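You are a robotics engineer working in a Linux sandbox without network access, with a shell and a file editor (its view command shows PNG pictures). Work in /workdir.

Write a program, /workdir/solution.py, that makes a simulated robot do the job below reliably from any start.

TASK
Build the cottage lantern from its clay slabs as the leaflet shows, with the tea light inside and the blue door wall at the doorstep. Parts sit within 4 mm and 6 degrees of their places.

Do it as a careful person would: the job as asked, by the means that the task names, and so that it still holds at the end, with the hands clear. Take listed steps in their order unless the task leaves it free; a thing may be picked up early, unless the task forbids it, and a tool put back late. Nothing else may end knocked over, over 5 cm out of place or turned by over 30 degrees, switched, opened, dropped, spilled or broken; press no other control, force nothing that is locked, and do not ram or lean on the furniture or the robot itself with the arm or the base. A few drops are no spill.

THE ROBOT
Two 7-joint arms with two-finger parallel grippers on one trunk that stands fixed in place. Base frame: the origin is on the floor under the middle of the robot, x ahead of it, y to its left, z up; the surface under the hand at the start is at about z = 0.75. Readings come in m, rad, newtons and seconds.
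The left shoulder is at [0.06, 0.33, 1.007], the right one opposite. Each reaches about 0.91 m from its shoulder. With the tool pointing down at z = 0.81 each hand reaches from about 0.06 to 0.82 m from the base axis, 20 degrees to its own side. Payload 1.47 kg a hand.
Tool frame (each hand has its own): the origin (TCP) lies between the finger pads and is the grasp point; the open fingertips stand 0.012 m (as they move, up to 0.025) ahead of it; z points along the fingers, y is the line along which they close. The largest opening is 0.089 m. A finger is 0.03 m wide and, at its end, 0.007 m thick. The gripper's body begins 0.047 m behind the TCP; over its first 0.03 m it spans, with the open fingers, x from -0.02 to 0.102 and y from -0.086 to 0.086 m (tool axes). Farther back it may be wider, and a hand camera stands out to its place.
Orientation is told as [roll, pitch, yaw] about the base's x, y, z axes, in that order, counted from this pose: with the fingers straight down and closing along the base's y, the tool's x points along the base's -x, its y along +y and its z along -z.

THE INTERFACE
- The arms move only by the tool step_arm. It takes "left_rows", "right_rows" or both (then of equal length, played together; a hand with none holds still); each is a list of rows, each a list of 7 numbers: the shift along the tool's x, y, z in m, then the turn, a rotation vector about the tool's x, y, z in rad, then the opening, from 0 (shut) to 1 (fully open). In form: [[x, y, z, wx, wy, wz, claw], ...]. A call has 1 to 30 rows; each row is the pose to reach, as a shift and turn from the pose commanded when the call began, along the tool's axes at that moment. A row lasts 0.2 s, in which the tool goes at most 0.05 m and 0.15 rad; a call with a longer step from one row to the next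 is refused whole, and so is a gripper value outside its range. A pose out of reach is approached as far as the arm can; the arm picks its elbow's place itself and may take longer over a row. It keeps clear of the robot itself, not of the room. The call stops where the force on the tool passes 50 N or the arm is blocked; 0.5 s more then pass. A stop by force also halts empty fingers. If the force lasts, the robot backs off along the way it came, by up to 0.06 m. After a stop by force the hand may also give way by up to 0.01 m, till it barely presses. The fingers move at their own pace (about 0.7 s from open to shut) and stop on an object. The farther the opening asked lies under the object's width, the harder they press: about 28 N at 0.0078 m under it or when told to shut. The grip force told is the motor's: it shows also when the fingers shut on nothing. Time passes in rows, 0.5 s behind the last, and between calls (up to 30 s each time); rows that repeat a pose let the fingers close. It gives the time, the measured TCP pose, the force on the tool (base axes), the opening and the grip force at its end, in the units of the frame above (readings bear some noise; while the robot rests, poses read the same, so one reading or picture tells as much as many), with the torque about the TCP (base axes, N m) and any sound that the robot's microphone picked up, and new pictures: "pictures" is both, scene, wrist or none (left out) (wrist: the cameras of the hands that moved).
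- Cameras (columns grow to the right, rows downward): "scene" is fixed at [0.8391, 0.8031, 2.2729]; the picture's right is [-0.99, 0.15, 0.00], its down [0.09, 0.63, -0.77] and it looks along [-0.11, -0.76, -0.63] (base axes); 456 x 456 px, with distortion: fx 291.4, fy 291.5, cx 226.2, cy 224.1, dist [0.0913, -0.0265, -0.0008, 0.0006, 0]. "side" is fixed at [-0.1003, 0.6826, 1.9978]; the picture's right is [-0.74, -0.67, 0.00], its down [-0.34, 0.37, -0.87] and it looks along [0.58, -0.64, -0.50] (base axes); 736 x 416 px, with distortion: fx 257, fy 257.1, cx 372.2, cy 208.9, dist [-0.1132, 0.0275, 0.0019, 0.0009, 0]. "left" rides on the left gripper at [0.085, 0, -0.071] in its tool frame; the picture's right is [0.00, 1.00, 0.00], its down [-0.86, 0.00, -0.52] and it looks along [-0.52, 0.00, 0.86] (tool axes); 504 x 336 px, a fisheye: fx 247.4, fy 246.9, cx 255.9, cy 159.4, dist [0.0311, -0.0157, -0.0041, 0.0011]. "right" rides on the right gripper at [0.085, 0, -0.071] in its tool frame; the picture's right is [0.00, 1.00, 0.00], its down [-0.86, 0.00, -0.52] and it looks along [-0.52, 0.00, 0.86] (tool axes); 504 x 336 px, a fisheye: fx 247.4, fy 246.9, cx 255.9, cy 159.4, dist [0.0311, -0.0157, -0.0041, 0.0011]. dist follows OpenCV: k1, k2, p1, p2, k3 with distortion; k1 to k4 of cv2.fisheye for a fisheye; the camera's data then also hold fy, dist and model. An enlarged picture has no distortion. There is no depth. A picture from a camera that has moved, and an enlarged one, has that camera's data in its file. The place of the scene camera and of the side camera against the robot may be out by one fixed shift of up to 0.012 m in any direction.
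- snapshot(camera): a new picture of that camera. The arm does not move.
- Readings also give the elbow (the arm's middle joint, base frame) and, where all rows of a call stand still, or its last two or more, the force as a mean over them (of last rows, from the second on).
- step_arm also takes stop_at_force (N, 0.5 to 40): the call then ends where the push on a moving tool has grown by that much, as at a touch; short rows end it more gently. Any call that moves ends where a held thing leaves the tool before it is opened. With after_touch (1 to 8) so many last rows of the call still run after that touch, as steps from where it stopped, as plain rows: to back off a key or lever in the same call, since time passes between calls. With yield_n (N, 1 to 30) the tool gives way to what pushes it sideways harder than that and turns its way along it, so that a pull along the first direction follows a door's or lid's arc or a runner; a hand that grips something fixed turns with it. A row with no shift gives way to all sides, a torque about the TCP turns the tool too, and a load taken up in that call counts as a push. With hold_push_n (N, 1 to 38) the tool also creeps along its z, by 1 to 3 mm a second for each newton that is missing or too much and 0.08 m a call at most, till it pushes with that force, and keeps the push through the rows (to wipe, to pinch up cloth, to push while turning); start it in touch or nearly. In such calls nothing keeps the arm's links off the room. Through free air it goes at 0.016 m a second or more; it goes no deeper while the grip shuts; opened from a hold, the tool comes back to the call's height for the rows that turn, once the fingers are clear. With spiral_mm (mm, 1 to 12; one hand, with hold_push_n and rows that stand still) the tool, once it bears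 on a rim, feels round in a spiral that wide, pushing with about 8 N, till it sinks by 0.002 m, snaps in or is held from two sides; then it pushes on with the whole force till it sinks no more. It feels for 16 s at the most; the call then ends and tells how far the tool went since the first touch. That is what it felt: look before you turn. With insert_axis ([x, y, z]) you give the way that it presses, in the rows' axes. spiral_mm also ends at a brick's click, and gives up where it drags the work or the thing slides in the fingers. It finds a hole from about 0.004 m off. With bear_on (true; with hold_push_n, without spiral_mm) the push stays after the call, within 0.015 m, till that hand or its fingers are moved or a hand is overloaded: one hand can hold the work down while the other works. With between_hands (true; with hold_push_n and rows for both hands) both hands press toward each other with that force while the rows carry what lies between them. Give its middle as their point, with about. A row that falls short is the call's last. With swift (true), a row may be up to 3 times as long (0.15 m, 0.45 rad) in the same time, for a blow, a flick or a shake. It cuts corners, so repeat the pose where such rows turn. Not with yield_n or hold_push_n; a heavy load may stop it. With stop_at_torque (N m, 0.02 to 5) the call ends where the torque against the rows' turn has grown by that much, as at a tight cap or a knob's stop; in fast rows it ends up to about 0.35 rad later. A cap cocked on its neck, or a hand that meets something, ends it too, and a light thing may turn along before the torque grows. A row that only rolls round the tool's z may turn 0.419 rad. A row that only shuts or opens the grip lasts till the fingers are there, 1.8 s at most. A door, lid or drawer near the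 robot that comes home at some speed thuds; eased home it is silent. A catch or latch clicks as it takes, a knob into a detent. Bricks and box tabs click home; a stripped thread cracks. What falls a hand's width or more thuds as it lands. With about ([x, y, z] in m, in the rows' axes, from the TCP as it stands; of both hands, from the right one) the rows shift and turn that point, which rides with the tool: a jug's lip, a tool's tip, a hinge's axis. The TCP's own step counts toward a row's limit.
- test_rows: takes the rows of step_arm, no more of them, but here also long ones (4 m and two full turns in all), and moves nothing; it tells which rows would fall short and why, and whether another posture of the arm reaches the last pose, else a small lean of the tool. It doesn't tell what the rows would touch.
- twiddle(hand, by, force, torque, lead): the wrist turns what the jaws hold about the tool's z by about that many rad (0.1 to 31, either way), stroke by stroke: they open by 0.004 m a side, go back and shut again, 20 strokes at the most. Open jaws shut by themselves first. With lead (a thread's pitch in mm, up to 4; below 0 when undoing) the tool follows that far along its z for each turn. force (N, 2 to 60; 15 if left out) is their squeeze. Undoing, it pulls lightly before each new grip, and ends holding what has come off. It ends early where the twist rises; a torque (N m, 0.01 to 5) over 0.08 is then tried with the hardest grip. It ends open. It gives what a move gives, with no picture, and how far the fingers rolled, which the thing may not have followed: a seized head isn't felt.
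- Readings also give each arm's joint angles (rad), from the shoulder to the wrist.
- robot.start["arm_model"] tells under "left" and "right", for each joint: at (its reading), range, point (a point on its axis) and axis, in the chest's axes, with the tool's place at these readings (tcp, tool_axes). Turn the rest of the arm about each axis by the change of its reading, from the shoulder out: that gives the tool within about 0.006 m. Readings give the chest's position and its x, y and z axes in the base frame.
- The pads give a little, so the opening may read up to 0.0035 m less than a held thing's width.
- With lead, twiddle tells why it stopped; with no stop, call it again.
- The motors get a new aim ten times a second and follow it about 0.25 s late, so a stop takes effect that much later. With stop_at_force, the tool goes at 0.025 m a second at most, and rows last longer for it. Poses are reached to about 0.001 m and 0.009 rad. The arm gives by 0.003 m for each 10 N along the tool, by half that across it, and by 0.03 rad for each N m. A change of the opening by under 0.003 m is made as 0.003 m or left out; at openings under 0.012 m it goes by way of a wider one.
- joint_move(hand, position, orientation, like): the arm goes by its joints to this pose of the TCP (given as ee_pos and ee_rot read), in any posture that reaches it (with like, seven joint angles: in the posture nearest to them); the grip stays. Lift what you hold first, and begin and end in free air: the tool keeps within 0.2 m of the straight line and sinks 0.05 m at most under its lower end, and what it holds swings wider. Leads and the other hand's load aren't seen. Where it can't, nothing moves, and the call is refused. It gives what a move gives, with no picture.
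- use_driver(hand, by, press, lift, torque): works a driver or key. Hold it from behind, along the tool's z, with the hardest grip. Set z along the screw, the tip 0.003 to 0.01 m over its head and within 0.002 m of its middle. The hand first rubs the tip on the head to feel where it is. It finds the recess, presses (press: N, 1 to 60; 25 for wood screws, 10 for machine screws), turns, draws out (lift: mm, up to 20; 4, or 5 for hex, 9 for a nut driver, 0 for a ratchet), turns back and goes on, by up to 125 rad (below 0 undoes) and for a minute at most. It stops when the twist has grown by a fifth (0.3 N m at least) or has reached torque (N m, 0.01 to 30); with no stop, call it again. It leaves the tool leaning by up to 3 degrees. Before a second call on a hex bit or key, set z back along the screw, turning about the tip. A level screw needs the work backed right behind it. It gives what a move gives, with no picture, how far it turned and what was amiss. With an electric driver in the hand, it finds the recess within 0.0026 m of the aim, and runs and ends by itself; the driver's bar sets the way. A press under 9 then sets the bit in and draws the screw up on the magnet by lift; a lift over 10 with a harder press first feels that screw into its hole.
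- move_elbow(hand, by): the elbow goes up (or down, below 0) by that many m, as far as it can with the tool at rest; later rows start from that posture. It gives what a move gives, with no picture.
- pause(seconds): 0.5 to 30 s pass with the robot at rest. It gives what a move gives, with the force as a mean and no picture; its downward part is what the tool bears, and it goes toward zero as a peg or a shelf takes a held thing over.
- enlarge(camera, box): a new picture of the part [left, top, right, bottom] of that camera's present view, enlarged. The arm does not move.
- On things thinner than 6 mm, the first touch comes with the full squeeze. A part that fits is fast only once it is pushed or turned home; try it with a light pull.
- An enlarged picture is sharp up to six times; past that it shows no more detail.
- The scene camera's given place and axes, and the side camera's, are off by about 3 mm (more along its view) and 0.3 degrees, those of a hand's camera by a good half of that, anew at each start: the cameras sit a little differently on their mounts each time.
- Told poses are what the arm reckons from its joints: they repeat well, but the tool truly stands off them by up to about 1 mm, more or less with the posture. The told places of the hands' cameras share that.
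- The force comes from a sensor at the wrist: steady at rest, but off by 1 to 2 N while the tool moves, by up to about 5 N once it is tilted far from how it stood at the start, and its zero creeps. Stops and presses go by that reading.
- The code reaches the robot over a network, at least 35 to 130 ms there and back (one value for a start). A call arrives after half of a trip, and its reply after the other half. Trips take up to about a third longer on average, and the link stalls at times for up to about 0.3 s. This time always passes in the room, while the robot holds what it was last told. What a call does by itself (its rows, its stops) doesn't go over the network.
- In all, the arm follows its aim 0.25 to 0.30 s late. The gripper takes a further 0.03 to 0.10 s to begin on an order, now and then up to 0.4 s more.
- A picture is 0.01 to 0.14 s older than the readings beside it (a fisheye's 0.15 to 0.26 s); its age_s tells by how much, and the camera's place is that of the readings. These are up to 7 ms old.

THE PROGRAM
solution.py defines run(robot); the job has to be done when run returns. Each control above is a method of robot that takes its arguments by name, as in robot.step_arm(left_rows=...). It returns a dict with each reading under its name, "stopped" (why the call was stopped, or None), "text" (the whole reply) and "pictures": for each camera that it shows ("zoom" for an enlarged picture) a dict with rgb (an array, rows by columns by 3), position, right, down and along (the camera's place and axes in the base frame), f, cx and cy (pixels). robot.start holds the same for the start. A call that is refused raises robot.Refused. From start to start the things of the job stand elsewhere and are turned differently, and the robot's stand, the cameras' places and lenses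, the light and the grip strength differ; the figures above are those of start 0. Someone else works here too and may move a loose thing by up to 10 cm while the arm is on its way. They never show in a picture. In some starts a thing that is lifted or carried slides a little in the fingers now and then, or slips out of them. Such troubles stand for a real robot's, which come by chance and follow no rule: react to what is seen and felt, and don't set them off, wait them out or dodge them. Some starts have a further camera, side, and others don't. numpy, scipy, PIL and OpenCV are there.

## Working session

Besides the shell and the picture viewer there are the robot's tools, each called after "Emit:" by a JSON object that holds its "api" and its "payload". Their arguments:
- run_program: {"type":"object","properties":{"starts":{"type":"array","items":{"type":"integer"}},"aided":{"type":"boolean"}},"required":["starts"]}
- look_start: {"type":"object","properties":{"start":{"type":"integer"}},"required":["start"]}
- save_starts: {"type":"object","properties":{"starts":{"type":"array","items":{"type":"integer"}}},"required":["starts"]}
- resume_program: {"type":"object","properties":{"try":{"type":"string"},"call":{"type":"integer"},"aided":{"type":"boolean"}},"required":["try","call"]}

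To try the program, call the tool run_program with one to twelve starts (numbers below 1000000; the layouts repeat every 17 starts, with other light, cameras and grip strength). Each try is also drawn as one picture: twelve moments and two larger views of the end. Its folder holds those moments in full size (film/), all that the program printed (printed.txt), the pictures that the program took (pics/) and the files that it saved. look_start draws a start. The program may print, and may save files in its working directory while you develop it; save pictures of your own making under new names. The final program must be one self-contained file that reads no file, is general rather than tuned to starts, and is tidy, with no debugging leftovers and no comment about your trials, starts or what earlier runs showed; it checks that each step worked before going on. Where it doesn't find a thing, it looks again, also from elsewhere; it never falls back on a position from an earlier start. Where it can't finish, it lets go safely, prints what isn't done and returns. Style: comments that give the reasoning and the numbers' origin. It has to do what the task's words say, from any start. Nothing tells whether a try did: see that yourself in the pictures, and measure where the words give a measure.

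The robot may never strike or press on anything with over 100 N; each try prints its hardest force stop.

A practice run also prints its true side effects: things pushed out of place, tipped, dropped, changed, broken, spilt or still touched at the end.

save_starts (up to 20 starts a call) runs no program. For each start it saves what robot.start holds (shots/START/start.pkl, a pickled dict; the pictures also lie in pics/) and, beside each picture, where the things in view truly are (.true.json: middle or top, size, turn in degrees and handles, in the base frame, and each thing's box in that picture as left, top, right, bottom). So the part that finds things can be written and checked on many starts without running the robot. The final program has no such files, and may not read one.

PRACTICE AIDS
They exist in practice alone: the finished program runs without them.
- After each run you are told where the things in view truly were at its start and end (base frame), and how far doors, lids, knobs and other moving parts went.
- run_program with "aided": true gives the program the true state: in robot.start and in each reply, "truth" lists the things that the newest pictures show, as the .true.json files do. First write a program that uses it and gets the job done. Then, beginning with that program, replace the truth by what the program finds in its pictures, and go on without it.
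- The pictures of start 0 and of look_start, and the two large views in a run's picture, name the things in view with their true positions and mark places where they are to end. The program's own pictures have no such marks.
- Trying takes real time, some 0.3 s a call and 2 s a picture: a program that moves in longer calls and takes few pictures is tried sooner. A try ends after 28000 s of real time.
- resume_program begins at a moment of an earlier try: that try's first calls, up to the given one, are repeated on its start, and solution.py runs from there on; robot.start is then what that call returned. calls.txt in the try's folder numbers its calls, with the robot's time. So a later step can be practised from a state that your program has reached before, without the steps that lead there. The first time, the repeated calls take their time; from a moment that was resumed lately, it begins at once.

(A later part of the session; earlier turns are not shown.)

```bash
cd /workdir; cat src/80_job.py
```

```text
# ------------------------------------------------------------------ moving through free air

class Mover:
    """Plans and makes one arm's way to a pose, clear of the things and the other hand."""

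    MARGIN = 0.02   # for moves by the joints, whose path is known only roughly

    def __init__(self, scene, arm, other):
        self.arm, self.scene = arm, scene
        bodies = [*scene.bodies(arm.held), Body(hand_shape(round(other.width / MM)), other.T)]
        self.room = Room(bodies, scene.ground)
        self.solids = [(np.eye(4), hand_boxes(arm.width, arm.width))]
        if arm.held:
            self.solids.append((arm.grip, arm.held.shape.bounds[None]))

    def clearance(self, T):
        return min(self.room.around(T @ at, boxes) for at, boxes in self.solids)

    def aloft(self, T):
        """Whether the pose is in free air, and higher than a post, wherever one may now stand."""
        lowest = min(apply(T @ at, box_corners(boxes))[:, 2].min() for at, boxes in self.solids)
        return lowest > TABLE_HEIGHT + 0.102 + self.MARGIN and self.clearance(T) > self.MARGIN

    def gates(self, T):
        """Poses in free air above this one, as (height, pose, posture). Where the arm can't
        reach straight up, they lie toward the shoulder."""
        inward = unit((self.arm.joints.shoulder - T[:3, 3]) * [1, 1, 0])
        least, gates = min(2 * MM, 0.8 * self.clearance(T)), []
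        for height in (0, 0.03, 0.06, 0.10, 0.15, 0.21):
            poses = [shift(height * (Z + pull * inward)) @ T for pull in (0, 0.3, 0.7, 1.2)]
            q, solved = self.arm.joints.solve(poses)
            gates += [(height, poses[k], q[k]) for k in np.flatnonzero(solved)[:1] if self.aloft(poses[k])
                      and all(self.clearance(step) >= least for step in between(T, poses[k], 0.02))]
        return gates

    def can_swing(self, first, last):
        poses, pivots, _ = self.arm.joints.forward(np.linspace(first, last, 24))
        return all(self.aloft(T) and self.room.round_forearm(joints) > self.MARGIN
                   for T, joints in zip(poses[1:-1], pivots[1:-1]))

    def leap(self, T):
        """Up, across by the joints, and down. Returns whether there was such a way."""
        arm = self.arm
        starts = [(0, arm.T, arm.q)] * int(self.aloft(arm.T)) + [gate for gate in self.gates(arm.T) if gate[0]]
        for start, end in sorted(itertools.product(starts, self.gates(T)), key=lambda pair: pair[0][0] + pair[1][0]):
            if self.can_swing(start[2], end[2]):
                if start[0]:
                    arm.insist(arm.go(start[1]))
                arm.insist(arm.swing(end[1], end[2]))
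                if end[0]:
                    arm.insist(arm.go(T, 0.02))
                return True
        return False

    def travel(self, T):
        arm = self.arm
        apart, turned = offset(arm.T, T)
        way = between(arm.aim, T, 0.015)
        if apart < 0.05 and turned < 0.3 and all(self.clearance(step) > 5 * MM for step in way):
            return arm.insist(arm.follow(way))
        if not self.aloft(arm.T) and not self.gates(arm.T):   # hemmed in: feel the way out
            arm.go(shift(BACK * Z) @ arm.aim if arm.held else arm.aim @ shift(-BACK * Z), stop_at_force=TOUCH)
        hub = shift([0.45, 0.22 * arm.outward, 1.1]) @ turn(np.pi * Z) @ DOWN
        if not (self.leap(T) or self.leap(hub) and self.leap(T)):
            arm.failures.append(T)
            raise Trouble(f"the {arm.side} hand has no free way")


# ------------------------------------------------------------------ the job

TOUCH = 5   # newtons; the force reading is off by 1 to 2 N while the tool moves
EASING = BACK * np.array([0.05, 0.12, 0.22, 0.36, 0.55, 0.78, 1])   # a gentle start from a part
# Where a part that catches at its entry is tried next. The joints have about 0.6 mm of play a
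# side, so tries that are 1.2 mm apart leave no gap.
NUDGES = 1.2 * MM * np.array([(0, 0), (0, 0), (1, 0), (-1, 0), (0, 1), (0, -1), (1, 1), (-1, -1), (1, -1), (-1, 1)])


def surroundings(shape, T, margin):
    return apply(T, np.array(box(*(shape.bounds + [-margin, margin]))))


def borne_out(body):
    """Whether a close look shows the thing. Shade may spoil its colour, so the edges decide."""
    return body.support * np.sqrt(max(body.colour + 0.6, 0) / 1.6) > 0.3


class Job:
    def __init__(self, robot):
        self.arms = [Arm(robot, side) for side in ("right", "left")]
        self.scene = Scene()
        self.surveys = 0

    def other(self, arm):
        return next(other for other in self.arms if other is not arm)

    def travel(self, arm, T):
        Mover(self.scene, arm, self.other(arm)).travel(T)

    def go_home(self, arm):
        if offset(arm.T, arm.home)[0] > 0.02:
            self.travel(arm, arm.home)

    def look(self, arm, points, hiders=()):
        view = arm.view(points)
        other = self.other(arm)
        view.hiders += [*hand_bodies(other.T, other.width), *hiders]
        return self.scene.read(view) if arm.wood is not None else view

    # -------------------------------------------------------------- surveying

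    def overview(self, arm):
        """Four pictures of this arm's half of the bench: two from its near side, two from
        above its far side. Each further survey looks from a little elsewhere."""
        first = arm.wood is None
        self.go_home(self.other(arm))
        if not arm.held:
            arm.open(FULL_WIDTH)
        across = {-1: (-0.45, -0.2, -0.08, -0.33), 1: (0.05, 0.3, 0.4, 0.17)}[arm.outward]
        views = []
        for y, (x, z, ahead) in zip(across, [(0.45, 1.14, 0.62)] * 2 + [(0.64, 1.17, 0.52)] * 2):
            target = np.array([ahead, y, TABLE_HEIGHT])
            eye = np.array([x, y, z]) + CHANCE.uniform(-1, 1, 3) * [0.02, 0.05, 0] * min(self.surveys, 1)
            self.travel(arm, arm.facing(eye, target, -Y))
            if first and len(views) == 1:
                arm.calibrate()
            load = [Body(arm.held.shape, arm.held.T)] if arm.held else []
            views.append(self.look(arm, target + np.array(box(0.19, 0.3, 0)), load))
        mount = Link(arm.mount, [.4, .4, .4, .15, .15, .15])
        arm.wood = wood_tone(views) if first else arm.wood
        for view in views:
            view.chain[1], view.wood = mount, arm.wood
        return [self.scene.read(view) for view in views] if first else views

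    def survey(self):
        """Look at the whole bench, and bring all that is known about it up to date."""
        views = [view for arm in self.arms for view in self.overview(arm)]
        self.surveys += 1
        self.scene.take_stock(views)

    # -------------------------------------------------------------- taking and setting down

    def take(self, part, leg):
        arm, scene, giver = leg.arm, self.scene, self.other(leg.arm)
        if giver.held is not part:
            self.go_home(giver)
        planned = part.T @ leg.hold
        arm.open(leg.opening)
        self.travel(arm, planned @ shift(-BACK * Z))
        body = scene.refit(part, part.T, [self.look(arm, surroundings(part.shape, part.T, 0.015))])
        if not borne_out(body):
            self.let_go() if part.state == HELD else part.set(LOST)
            raise Trouble(f"the {part.kind} isn't where it was")
        T = scene.settled(part.shape, body.T) if part.state == LOOSE else body.T
        tool = T @ leg.hold
        apart, turned = offset(planned, tool)
        if part.state == LOOSE:
            scene.lay(part, T)
            part.lay = T
        if apart > 6 * MM or turned > 8 * DEG:   # the hold has to be chosen anew
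            if part.state == HELD:
                part.set(HELD, giver.hand, np.eye(4), inverse(giver.T) @ T)
            return
        arm.insist(arm.go(tool @ shift(-0.045 * Z)))
        near = tool @ shift(-6 * MM * Z)
        arm.follow(between(arm.aim, near, 5 * MM) + between(near, tool, 2 * MM), stop_at_force=TOUCH)
        miss = apply(inverse(arm.T), tool[:3, 3])
        if norm(miss) > 3 * MM:
            arm.failures.append(tool)
            self.withdraw(arm)
            raise Trouble(f"the fingers met something on their way to the {part.kind}")
        arm.open(0)
        if not -4 * MM < arm.width - leg.width < 2 * MM:   # the pads give by up to 3.5 mm
            arm.failures.append(tool)
            arm.open(leg.opening)
            self.withdraw(arm)
            raise Trouble(f"the fingers didn't close on the {part.kind}")
        arm.held, arm.pinch = part, leg.width
        part.set(HELD, arm.hand, np.eye(4), shift(miss * [1, 0, 1]) @ inverse(leg.hold))
        if giver.held is part:
            giver.held = None
            giver.open(giver.pinch + 12 * MM)
            self.withdraw(giver)
            self.go_home(giver)
        else:
            arm.insist(arm.follow([shift(height * Z) @ arm.aim for height in EASING]))

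    def withdraw(self, arm):
        arm.insist(arm.follow([arm.aim @ shift(-back * Z) for back in EASING]))

    def hand_over(self, part, leg):
        giver = self.other(leg.arm)
        self.go_home(leg.arm)
        self.travel(giver, leg.pose @ inverse(giver.grip))
        self.take(part, leg)

    def set_down(self, part, leg, place):
        """Lower the held part into its place, or without one onto the board, and let go."""
        arm, scene = leg.arm, self.scene
        entry = place.entry if place else 0
        same = inverse(scene.goal(place)) @ leg.pose if place else None

        def seat():
            return scene.goal(place) @ same if place else leg.pose

        def aim(height):
            return shift(height * Z) @ seat() @ inverse(arm.grip)

        def as_planned():
            """Look, and tell whether the part and the house are still about as the plan has them."""
            view = self.look(arm, np.vstack([apply(part.T, part.shape.hull), surroundings(part.shape, seat(), 0.025)]))
            scene.follow_slide(part, view)
            scene.line_up(view, part)
            apart, turned = offset(planned, aim(0))
            return apart < 8 * MM and turned < 6 * DEG

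        self.go_home(self.other(arm))
        planned = aim(0)
        self.travel(arm, aim(entry + HOVER))
        if not as_planned():
            return
        for nudge in NUDGES:
            for _ in range(3):
                arm.go(aim(entry + 4 * MM), 5 * MM, stop_at_force=TOUCH)
                arm.check_hold()
                if not as_planned():
                    return arm.insist(arm.go(shift(HOVER * Z) @ arm.aim, 0.01))
                if norm((aim(0) - arm.T)[:2, 3]) < 1.5 * MM:
                    break
            if self.lower(arm, aim(0), seat()[:3, :2] @ nudge, entry):
                break
        else:
            arm.failures.append(aim(0))
            arm.insist(arm.go(aim(entry + HOVER), 0.01))
            if place:
                self.let_go()   # a new grip, from level ground, is better known than this one
            raise Trouble(f"the {part.kind} doesn't go down")
        arm.held = None
        if place:
            scene.put_in(part, place)
        else:
            scene.lay(part, leg.pose)
        arm.open(leg.opening)
        self.withdraw(arm)
        if place:
            self.check_seat(arm, part)

    def lower(self, arm, seated, nudge, entry):
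        """Go down toward the tool's pose seated, till the part bears on something. Returns
        whether that is its seat: it is, if the part is well past its entry and no higher than
        an unseen slide in the fingers explains."""
        for _ in range(4):
            heights = [arm.aim[2, 3] - seated[2, 3]]
            while heights[-1] > -4 * MM:
                # Slowly wherever a touch is to be expected: the arm stops 0.3 s late.
                heights.append(heights[-1] - (4 * MM if 8 * MM < heights[-1] < entry - 5 * MM else 1.5 * MM))
            arm.follow([shift(height * Z + nudge) @ seated for height in heights], stop_at_force=TOUCH)
            arm.check_hold()
            height = arm.T[2, 3] - seated[2, 3]
            if height < np.clip(entry / 2, 4 * MM, 8 * MM):
                return True
            if height > entry - 3 * MM:
                break
        return False

    def check_seat(self, arm, part):
        """Look whether the part is in its place. If it clearly fits better higher up or
        askew, it counts as loose again."""
        scene, place = self.scene, part.place
        view = self.look(arm, surroundings(part.shape, part.T, 0.03))
        scene.line_up(view)
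        finds = [scene.fitted(part, shift(share * place.entry * Z) @ part.T, [view], 3 * MM) for share in (0, 0.5, 1)]
        best = max(finds, key=lambda body: body.proof)
        if not borne_out(best):
            part.set(LOST, part.T)
            raise Trouble(f"the {part.kind} hasn't stayed in its place")
        if best.proof > part.proof + 15 * MM and not scene.sits_in(place, best.T):
            scene.lay(part, best.T)

    # -------------------------------------------------------------- the whole

    def advance(self, places):
        """Make the next move toward filling one of these places."""
        held = [arm.held.kind for arm in self.arms if arm.held]
        for place in places:
            leg, part = next_leg(self.scene, self.arms, place) if held in ([], [place.kind]) else (Leg(), None)
            if leg.action == "take":
                return self.take(part, leg)
            if leg.action == "hand over":
                return self.hand_over(part, leg)
            if leg.action:
                return self.set_down(part, leg, place if leg.action == "place" else None)
        self.let_go()
        raise Trouble(f"no way is found to get the {places[0].kind} into its place")

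    def let_go(self):
        """Set down what the hands hold, on a free spot."""
        for arm in self.arms:
            if arm.held:
                leg = Planner(self.scene, self.arms, arm.held, self.scene.steps[0][0]).way_out()
                if leg.action:
                    self.set_down(arm.held, leg, None)

    def build(self):
        """Work through the leaflet. After any trouble the bench is surveyed anew; 30 moves or 8
        troubles without a further part in its place end the work."""
        scene, stale = self.scene, True
        most = moves = troubles = 0
        while scene.open_places() and moves < 30 and troubles < 8:
            moves += 1
            try:
                if stale:
                    self.survey()
                else:
                    self.advance(scene.open_places())
                stale = False
            except Trouble as trouble:
                print("Looking again:", trouble)
                troubles, stale = troubles + 1, True
            if len(scene.placed()) > most:
                most, moves, troubles = len(scene.placed()), 0, 0

    def leave(self):
        """Empty the hands, take them clear, and tell how far the work has got."""
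        for _ in range(3):
            try:
                self.let_go()
                if not any(arm.held for arm in self.arms):
                    for arm in self.arms:
                        self.go_home(arm)
                    break
            except Trouble as trouble:
                print("While leaving:", trouble)
        missing = [place.kind for step in self.scene.steps for place in step if not place.part]
        print("Not done, not in place: " + ", ".join(missing) if missing else "The lantern is built.")


def run(robot):
    job = Job(robot)
    job.build()
    job.leave()
```

```bash
cd /workdir; cat src/10_geometry.py src/20_shapes.py src/30_views.py
```

```text
import copy
import itertools
from collections import namedtuple
from functools import cached_property, lru_cache, reduce

import cv2
import numpy as np
from scipy.spatial import ConvexHull
from scipy.spatial.transform import Rotation

MM = 0.001
DEG = np.pi / 180
X, Y, Z = np.eye(3)


# ------------------------------------------------------------------ poses (4 x 4, metres)

def pose(axes=np.eye(3), place=(0, 0, 0)):
    T = np.eye(4)
    T[:3, :3], T[:3, 3] = axes, place
    return T


def shift(vector):
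    return pose(place=vector)


def turn(vector):
    return pose(cv2.Rodrigues(np.asarray(vector, float))[0])


def inverse(T):
    return pose(T[:3, :3].T, -T[:3, :3].T @ T[:3, 3])


def apply(T, points):
    return points @ T[:3, :3].T + T[:3, 3]


def rotvec(T):
    return Rotation.from_matrix(T[:3, :3]).as_rotvec()


def norm(v):
    return np.linalg.norm(v, axis=-1)


def unit(v):
    return v / np.maximum(norm(v), 1e-12)[..., None]


def offset(a, b):
    """How far two poses are apart (m) and turned against each other (rad)."""
    change = inverse(a) @ b
    return norm(change[:3, 3]), norm(rotvec(change))


def level(angle):
    return np.array([np.cos(angle), np.sin(angle), 0.0])


def frame(z, x, place=(0, 0, 0)):
    """The pose with this z axis whose x axis is as near to x as it can be."""
    z = unit(z)
    x = unit(x - z * (x @ z))
    return pose(np.column_stack([x, np.cross(z, x), z]), place)


# ------------------------------------------------------------------ shapes

COLOURS = BOARD, TABLE, DARK, GREEN, BROWN, RED, YELLOW, BLUE, CREAM, GREY = range(10)


class Shape:
    """A union of convex pieces, each given as (corners in mm, colour, edge radius in mm);
    a radius of -1 marks a piece that hides and obstructs, but is not looked for.

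    It keeps the pieces' planes (to tell what hides what), samples of the surface (for colour
    and clearance) and samples of the edges (to fit pictures). rims are the round holes' edges,
    as (radius, height, facing up or down), which convex pieces cannot give.
    """

    def __init__(self, pieces, rims=(), spacing=2.0):
        hulls = [ConvexHull(np.array(corners, float) * MM) for corners, _, _ in pieces]
        planes = [np.unique(hull.equations.round(6) + 0.0, axis=0) for hull in hulls]
        self.planes = np.vstack(planes)
        self.first_plane = np.cumsum([0] + [len(p) for p in planes[:-1]])
        self.pieces = [(hull.points[hull.vertices], colour) for hull, (_, colour, _) in zip(hulls, pieces)]
        self.corners = np.vstack([corners for corners, _ in self.pieces])
        self.hull = self.corners[ConvexHull(self.corners).vertices]
        self.middle = (self.corners.min(0) + self.corners.max(0)) / 2
        self.radius = norm(self.corners - self.middle).max()
        self.bounds = np.transpose([self.corners.min(0), self.corners.max(0)])
        self.colour = pieces[0][1]
        self._sample_edges(hulls, pieces, rims, 0.75 * spacing * MM)
        self._sample_faces(hulls, pieces, spacing * MM)

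    def contains(self, points):
        outside = points @ self.planes[:, :3].T + self.planes[:, 3]
        return (np.maximum.reduceat(outside, self.first_plane, axis=1) < 1e-6).any(1)

    def hides(self, points, eye):
        """Which points have a piece between them and the eye (all in the shape's axes)."""
        at_point = points @ self.planes[:, :3].T + self.planes[:, 3]
        at_eye = self.planes[:, :3] @ eye + self.planes[:, 3]
        crossing = at_point / (at_point - at_eye + 1e-12)
        enter = np.maximum.reduceat(np.where(at_point > 0, np.where(at_eye > 0, 2, crossing), 0),
                                    self.first_plane, axis=1)
        leave = np.minimum.reduceat(np.where(at_eye > 0, crossing, 1), self.first_plane, axis=1)
        eye_outside = np.maximum.reduceat(at_eye, self.first_plane) > 0
        return ((enter < leave) & eye_outside).any(1)

    def _sample_faces(self, hulls, pieces, spacing):
        """Points from a low-discrepancy sequence: the first so many are evenly spread, too."""
        triangles = np.vstack([hull.points[hull.simplices] for hull in hulls])
        normals = np.vstack([hull.equations[:, :3] for hull in hulls])
        colours, radii = np.repeat([piece[1:] for piece in pieces], [len(h.simplices) for h in hulls], axis=0).T
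        a, b, c = triangles.transpose(1, 0, 2)
        areas = norm(np.cross(b - a, c - a)) / 2
        count = np.arange(1, areas.sum() / spacing ** 2)
        along, across = np.outer([0.7548776662, 0.5698402910], count) % 1
        owner = np.searchsorted(np.cumsum(areas), along * areas.sum())
        out = np.sqrt((np.cumsum(areas)[owner] - along * areas.sum()) / areas[owner])
        points = a[owner] + out[:, None] * ((b - a)[owner] + across[:, None] * (c - b)[owner])
        keep = ~self.contains(points + 0.1 * MM * normals[owner])
        self.cloud = np.vstack([self.corners, points[keep][:keep.sum() // 4], self.edges[::3]])
        keep &= radii[owner] >= 0
        self.points, self.normals = points[keep], normals[owner[keep]]
        self.colours = colours[owner[keep]].astype(int)

    def _sample_edges(self, hulls, pieces, rims, spacing):
        rows = []
        for hull, (_, colour, radius) in zip(hulls, pieces):
            for face, neighbours in enumerate(hull.neighbors):
                for opposite, other in enumerate(neighbours):
                    n1, n2 = hull.equations[face, :3], hull.equations[other, :3]
                    if other < face or n1 @ n2 > 0.9999:
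                        continue
                    a, b = hull.points[np.delete(hull.simplices[face], opposite)]
                    count = max(1, round(norm(b - a) / spacing))
                    rows += [[*(a + (b - a) * (k + 0.5) / count), *n1, *n2, radius * MM, colour]
                             for k in range(count)]
        rows = np.array(rows)
        at, n1, n2 = rows[:, :3], rows[:, 3:6], rows[:, 6:9]
        # Where a neighbouring piece carries a face on, the seam is no edge.
        for way in (n1 + n2, n1 - n2, n2 - n1):
            rows[self.contains(at + 0.2 * MM * unit(way) + 0.02 * MM * np.cross(n1, n2)), 9] = -1
        rows = rows[rows[:, 9] >= 0]
        solid = len(rows)
        for radius, height, facing in rims:
            for angle in np.arange(0, 2 * np.pi, spacing / (radius * MM)):
                point = (radius * level(angle) + height * Z) * MM
                rows = np.vstack([rows, [*point, *(facing * Z), *-level(angle), 0, self.colour]])
        order = np.random.default_rng(0).permutation(len(rows))
        rows, self.is_rim = rows[order], order >= solid
        self.edges, self.left, self.right = rows[:, :3], rows[:, 3:6], rows[:, 6:9]
        self.rounding, self.edge_colours, self.edge_spacing = rows[:, 9], rows[:, 10].astype(int), spacing


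def box(x, y, z):
    """Corners of a box; a single number is a half width about zero."""
    return list(itertools.product(*[(-s, s) if np.isscalar(s) else s for s in (x, y, z)]))


def lathe(profile, sides=24):
    return [radius * level(2 * np.pi * k / sides) + height * Z
            for radius, height in profile for k in range(sides)]


def along_x(outline, half):
    return [(x, y, z) for y, z in outline for x in (-half, half)]


def along_y(outline, half):
    return [(x, y, z) for x, z in outline for y in (-half, half)]


def mirrored(corners, axis):
    return np.array(corners, float) * (1 - 2 * axis)


def slab_shape():
    """Origin in the middle of the top face; x along the long side; the doorstep at -y."""
    (x0, x1), (y0, y1) = [(s - 12.3, s + 12.3) for s in SOCKET]
    blocks = [box(92, 73.8, (-22, -16)), box(92, y0, (-16, 0))]
    for side in (box(92, (y1, 73.8), (-16, 0)), box(x0, (y0, y1), (-16, 0)),
                 box((x1, 92), (y0, y1), (-16, 0)), box((-92, -x1), (y0, y1), (-16, 0))):
        blocks += [side, mirrored(side, Y)]
    step = (box(20, (-71.1, -50.2), (0, 4)), CREAM, 1)
    return Shape([(b, GREEN, 0.3) for b in blocks] + [step], [(19.9, 0, 1)], spacing=3.5)


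def bevelled(x, y, z, whole):
    """The corners of a block that is cut from a part (whole: its ranges) with bevelled ends."""
    (x0, x1), (y0, y1), (z0, z1) = np.array(whole) + [BEVEL, -BEVEL]
    return box(x, y, np.clip(z, z0, z1)) + box(np.clip(x, x0, x1), np.clip(y, y0, y1), z)


def post_shape():
    """Origin in the middle; the grooves are in the faces at -x and -y."""
    whole = [(-12, 12), (-12, 12), (-46, 46)]
    strips = [((-7.5, 12), (-7.5, 12)), ((-12, -7.5), (4.6, 12)), ((4.6, 12), (-12, -7.5)),
              ((-12, -4.6), (-12, -7.5)), ((-12, -7.5), (-7.5, -4.6))]
    return Shape([(bevelled(x, y, whole[2], whole), BROWN, 0.5) for x, y in strips])


def wall_shape(half, colour, openings=(), sill=0, lintel=0, top=38, crown=()):
    """Origin in the middle of the foot; x along the wall. openings are ranges of x."""
    whole = [(-half, half), (-4, 4), (0, 100 if crown else top)]
    ends = [-half, *itertools.chain(*openings), half] if openings else []
    blocks = [(whole[0], (lintel, top))] + [(whole[0], (0, sill))] * (sill > 0)
    blocks += [(pier, (sill, lintel)) for pier in zip(ends[::2], ends[1::2])]
    blocks = [bevelled(x, whole[1], z, whole) for x, z in blocks] + list(crown)
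    return Shape([(b, colour, 0.3) for b in blocks])


def gable_shape():
    horn = along_y([(7.5, 58), (24.2, 58), (7.5, 71)], 4)
    shoulders = along_y([(-34, 50.4), (34, 50.4), (24.2, 58), (-24.2, 58)], 4)
    return wall_shape(34, CREAM, [(-9, 9)], 9.5, 27.5, 50.4, [shoulders, horn, mirrored(horn, X)])


def beam_shape():
    """Origin in the middle of the keel's underside; x along the beam; a finial on each end."""
    body = along_x([(-7, 5.6), (7, 5.6), (7, 18.4), (0, 22.9), (-7, 18.4)], 91)
    keel = box(57.5, 6, (3, 5.6)) + box(55, 4, (0, 1))
    finial = box((83.3, 90.7), 6.6, (18.4, 30)) + box((86.3, 90.7), 3.8, (35, 35.7))
    return Shape([(b, BROWN, 0.5) for b in (body, keel, finial, mirrored(finial, X))])


def roof_shape(handle):
    """Origin between the eaves' undersides; x along the ridge."""
    slope = along_x([(0, 44.5), (64.2, 0), (67.8, 5.6), (0, 52.6)], 26.8)
    return Shape([(slope, RED, 0.3), (mirrored(slope, Y), RED, 0.3)] + handle, spacing=2.5)


def leaflet_shape():
    """Origin in the middle of its lower edge; it leans 30 degrees back, toward +x, on a foot."""
    sheet = along_y([(0, 0), (0, 3), (152, 267), (154, 265)], 210)
    return Shape([(sheet, CREAM, 0), (box((3, 170), 210, (0, 3)), CREAM, -1)], spacing=6)


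def finger_shape():
    """Origin in the middle of the pad's tip; y leads away from the other finger."""
    def plate(half, y, z):
        arc = [(half - 5 + 5 * np.cos(a), 5 * np.sin(a) - 5) for a in np.linspace(0, np.pi / 2, 4)]
        return [(side * x, at, height) for x, drop in arc for side in (1, -1) for at in y
                for height in (z[0], z[1] + drop)]
    links = [box(8.5, (7, 12), (-41, -10)), box(15, (2, 18), (-52, -41)), box(15, (0, 30), (-70, -52))]
    return Shape([(plate(15.4, (0, 1.8), (-39, -0.7)), DARK, 0.5), (plate(16, (1.8, 7), (-41, 0)), DARK, 0.3),
                  *[(link, DARK, -1) for link in links]], spacing=1.5)


def tip(width):
    """How far the pads' tips stand ahead of the TCP: they swing on links 55 mm long."""
    return (25.2 - 55 + np.sqrt(55 ** 2 - (width / MM / 2 - 9) ** 2)) * MM


BEVEL = 1.5         # mm taken off the edges round the ends of posts and walls
SOCKET = (62, 42)   # mm from the slab's middle to a socket's, along and across
FINGER = finger_shape()
RACK = Shape([(box(28.5, y, (0, 6)), BOARD, 0) for y in ((-10.5, -4.5), (4.5, 10.5))])
PALM = Shape([(box((-25, 35), 53, (-85, -46)), CREAM, 0)], spacing=20)
SHAPES = {
    "board": Shape([(box(160, 400, (0, 10)), BOARD, 0.5)], spacing=8),
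    "leaflet": leaflet_shape(),
    "floor slab": slab_shape(),
    "tea light": Shape([(lathe([(19, 0), (19, 17)], 32), CREAM, 0.7),
                        (lathe([(3, 17), (4.5, 24), (3.6, 29), (0.9, 36)], 12), YELLOW, 0)], spacing=1.5),
    "corner post": post_shape(),
    "door wall": wall_shape(54, BLUE, [(-12, 12)], 0, 27),
    "long grey wall": wall_shape(54, GREY),
    "short grey wall": wall_shape(34, GREY),
    "window wall": wall_shape(54, CREAM, [(-35, -17), (17, 35)], 9.5, 27.5),
    "gable wall": gable_shape(),
    "ridge beam": beam_shape(),
    "crested roof": roof_shape([(box(18.4, 5, (48, 70.4)), RED, 2)]),
    "chimney roof": roof_shape([(box(11, 11, (44, 70.5)), GREY, 0.7),
                                (lathe([(5, 70.5), (5, 79.5), (1.5, 82.5)], 16), GREY, 0)]),
    "chimney pot": Shape([(lathe([(9.8, 0), (10.5, 1.0), (9.5, 24)]), YELLOW, 0)],
                         [(5.5, 24, 1), (5.5, 0, -1)], spacing=1.0),
}


# ------------------------------------------------------------------ pictures and colours

FAINT = 0.05   # a step in tone (log brightness over two pixels) that is only just an edge

# Each material's tone in light and in shade, less the wooden board's. Taking the board as
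# the zero removes a camera's colour cast. A tone is (log red/green, log green/blue, log brightness).
# The last number widens the spread for colours that have no near neighbour.
TONES = [
    (BOARD, (.00, .00, .15), (.02, .04, -.70), 1.2), (BOARD, (0, 0, 0), (-.05, -.09, .15), 1),
    (TABLE, (-.29, -.39, .10), (-.30, -.38, -.80), 1), (DARK, (-.20, -.30, -1.1), (-.20, -.30, -2.5), 2),
    (GREEN, (-.35, .00, .20), (-.28, .17, -1.1), 2.5), (BLUE, (-.64, -.50, .10), (-.59, -.43, -1.0), 3),
    (BROWN, (.06, -.16, -.10), (.08, -.09, -1.4), 1.8), (RED, (.25, -.08, .00), (.40, -.03, -1.0), 2),
    (YELLOW, (-.18, .14, .25), (.18, .80, -1.3), 3),
    (CREAM, (-.21, -.34, .45), (-.12, -.20, .10), 1.2), (CREAM, (-.13, -.22, .10), (-.06, -.13, -.45), 1.2),
    (GREY, (-.25, -.40, .25), (-.24, -.38, -.40), 1.1), (GREY, (-.21, -.34, -.10), (-.15, -.28, -.60), 1.2),
    # In the house's shade the light comes from the green slab.
    (GREY, (-.28, -.34, -.55), (-.31, -.23, -1.3), 1.4), (CREAM, (-.17, -.18, -.10), (-.30, -.13, -.75), 1.4),
]
TONE_SPREAD = np.float32([0.02, 0.035, 0.15])


def tones(rgb):
    logs = np.log(rgb + np.float32(8))   # the 8 keeps the grain of black parts from counting
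    return logs @ np.float32([[1, 0, 1 / 3], [-1, 1, 1 / 3], [0, -1, 1 / 3]])


def wood_tone(views):
    """The board's tone in one camera: the commonest among the warm, middling bright pixels."""
    found = np.vstack([tones(view.smooth[::4, ::4]).reshape(-1, 3) for view in views])
    middle = np.array([0.23, 0.36, 5.13])
    for spread in (6, 3, 2):
        near = (np.abs(found - middle) < spread * TONE_SPREAD).all(1)
        if near.any():
            middle = np.median(found[near], axis=0)
    return np.float32(middle)


def sample(image, pixels):
    """The image's values at these (column, row) places, given as a 2-d array of places."""
    return cv2.remap(image, pixels.astype(np.float32), None, cv2.INTER_LINEAR,
                     borderMode=cv2.BORDER_REPLICATE)
```

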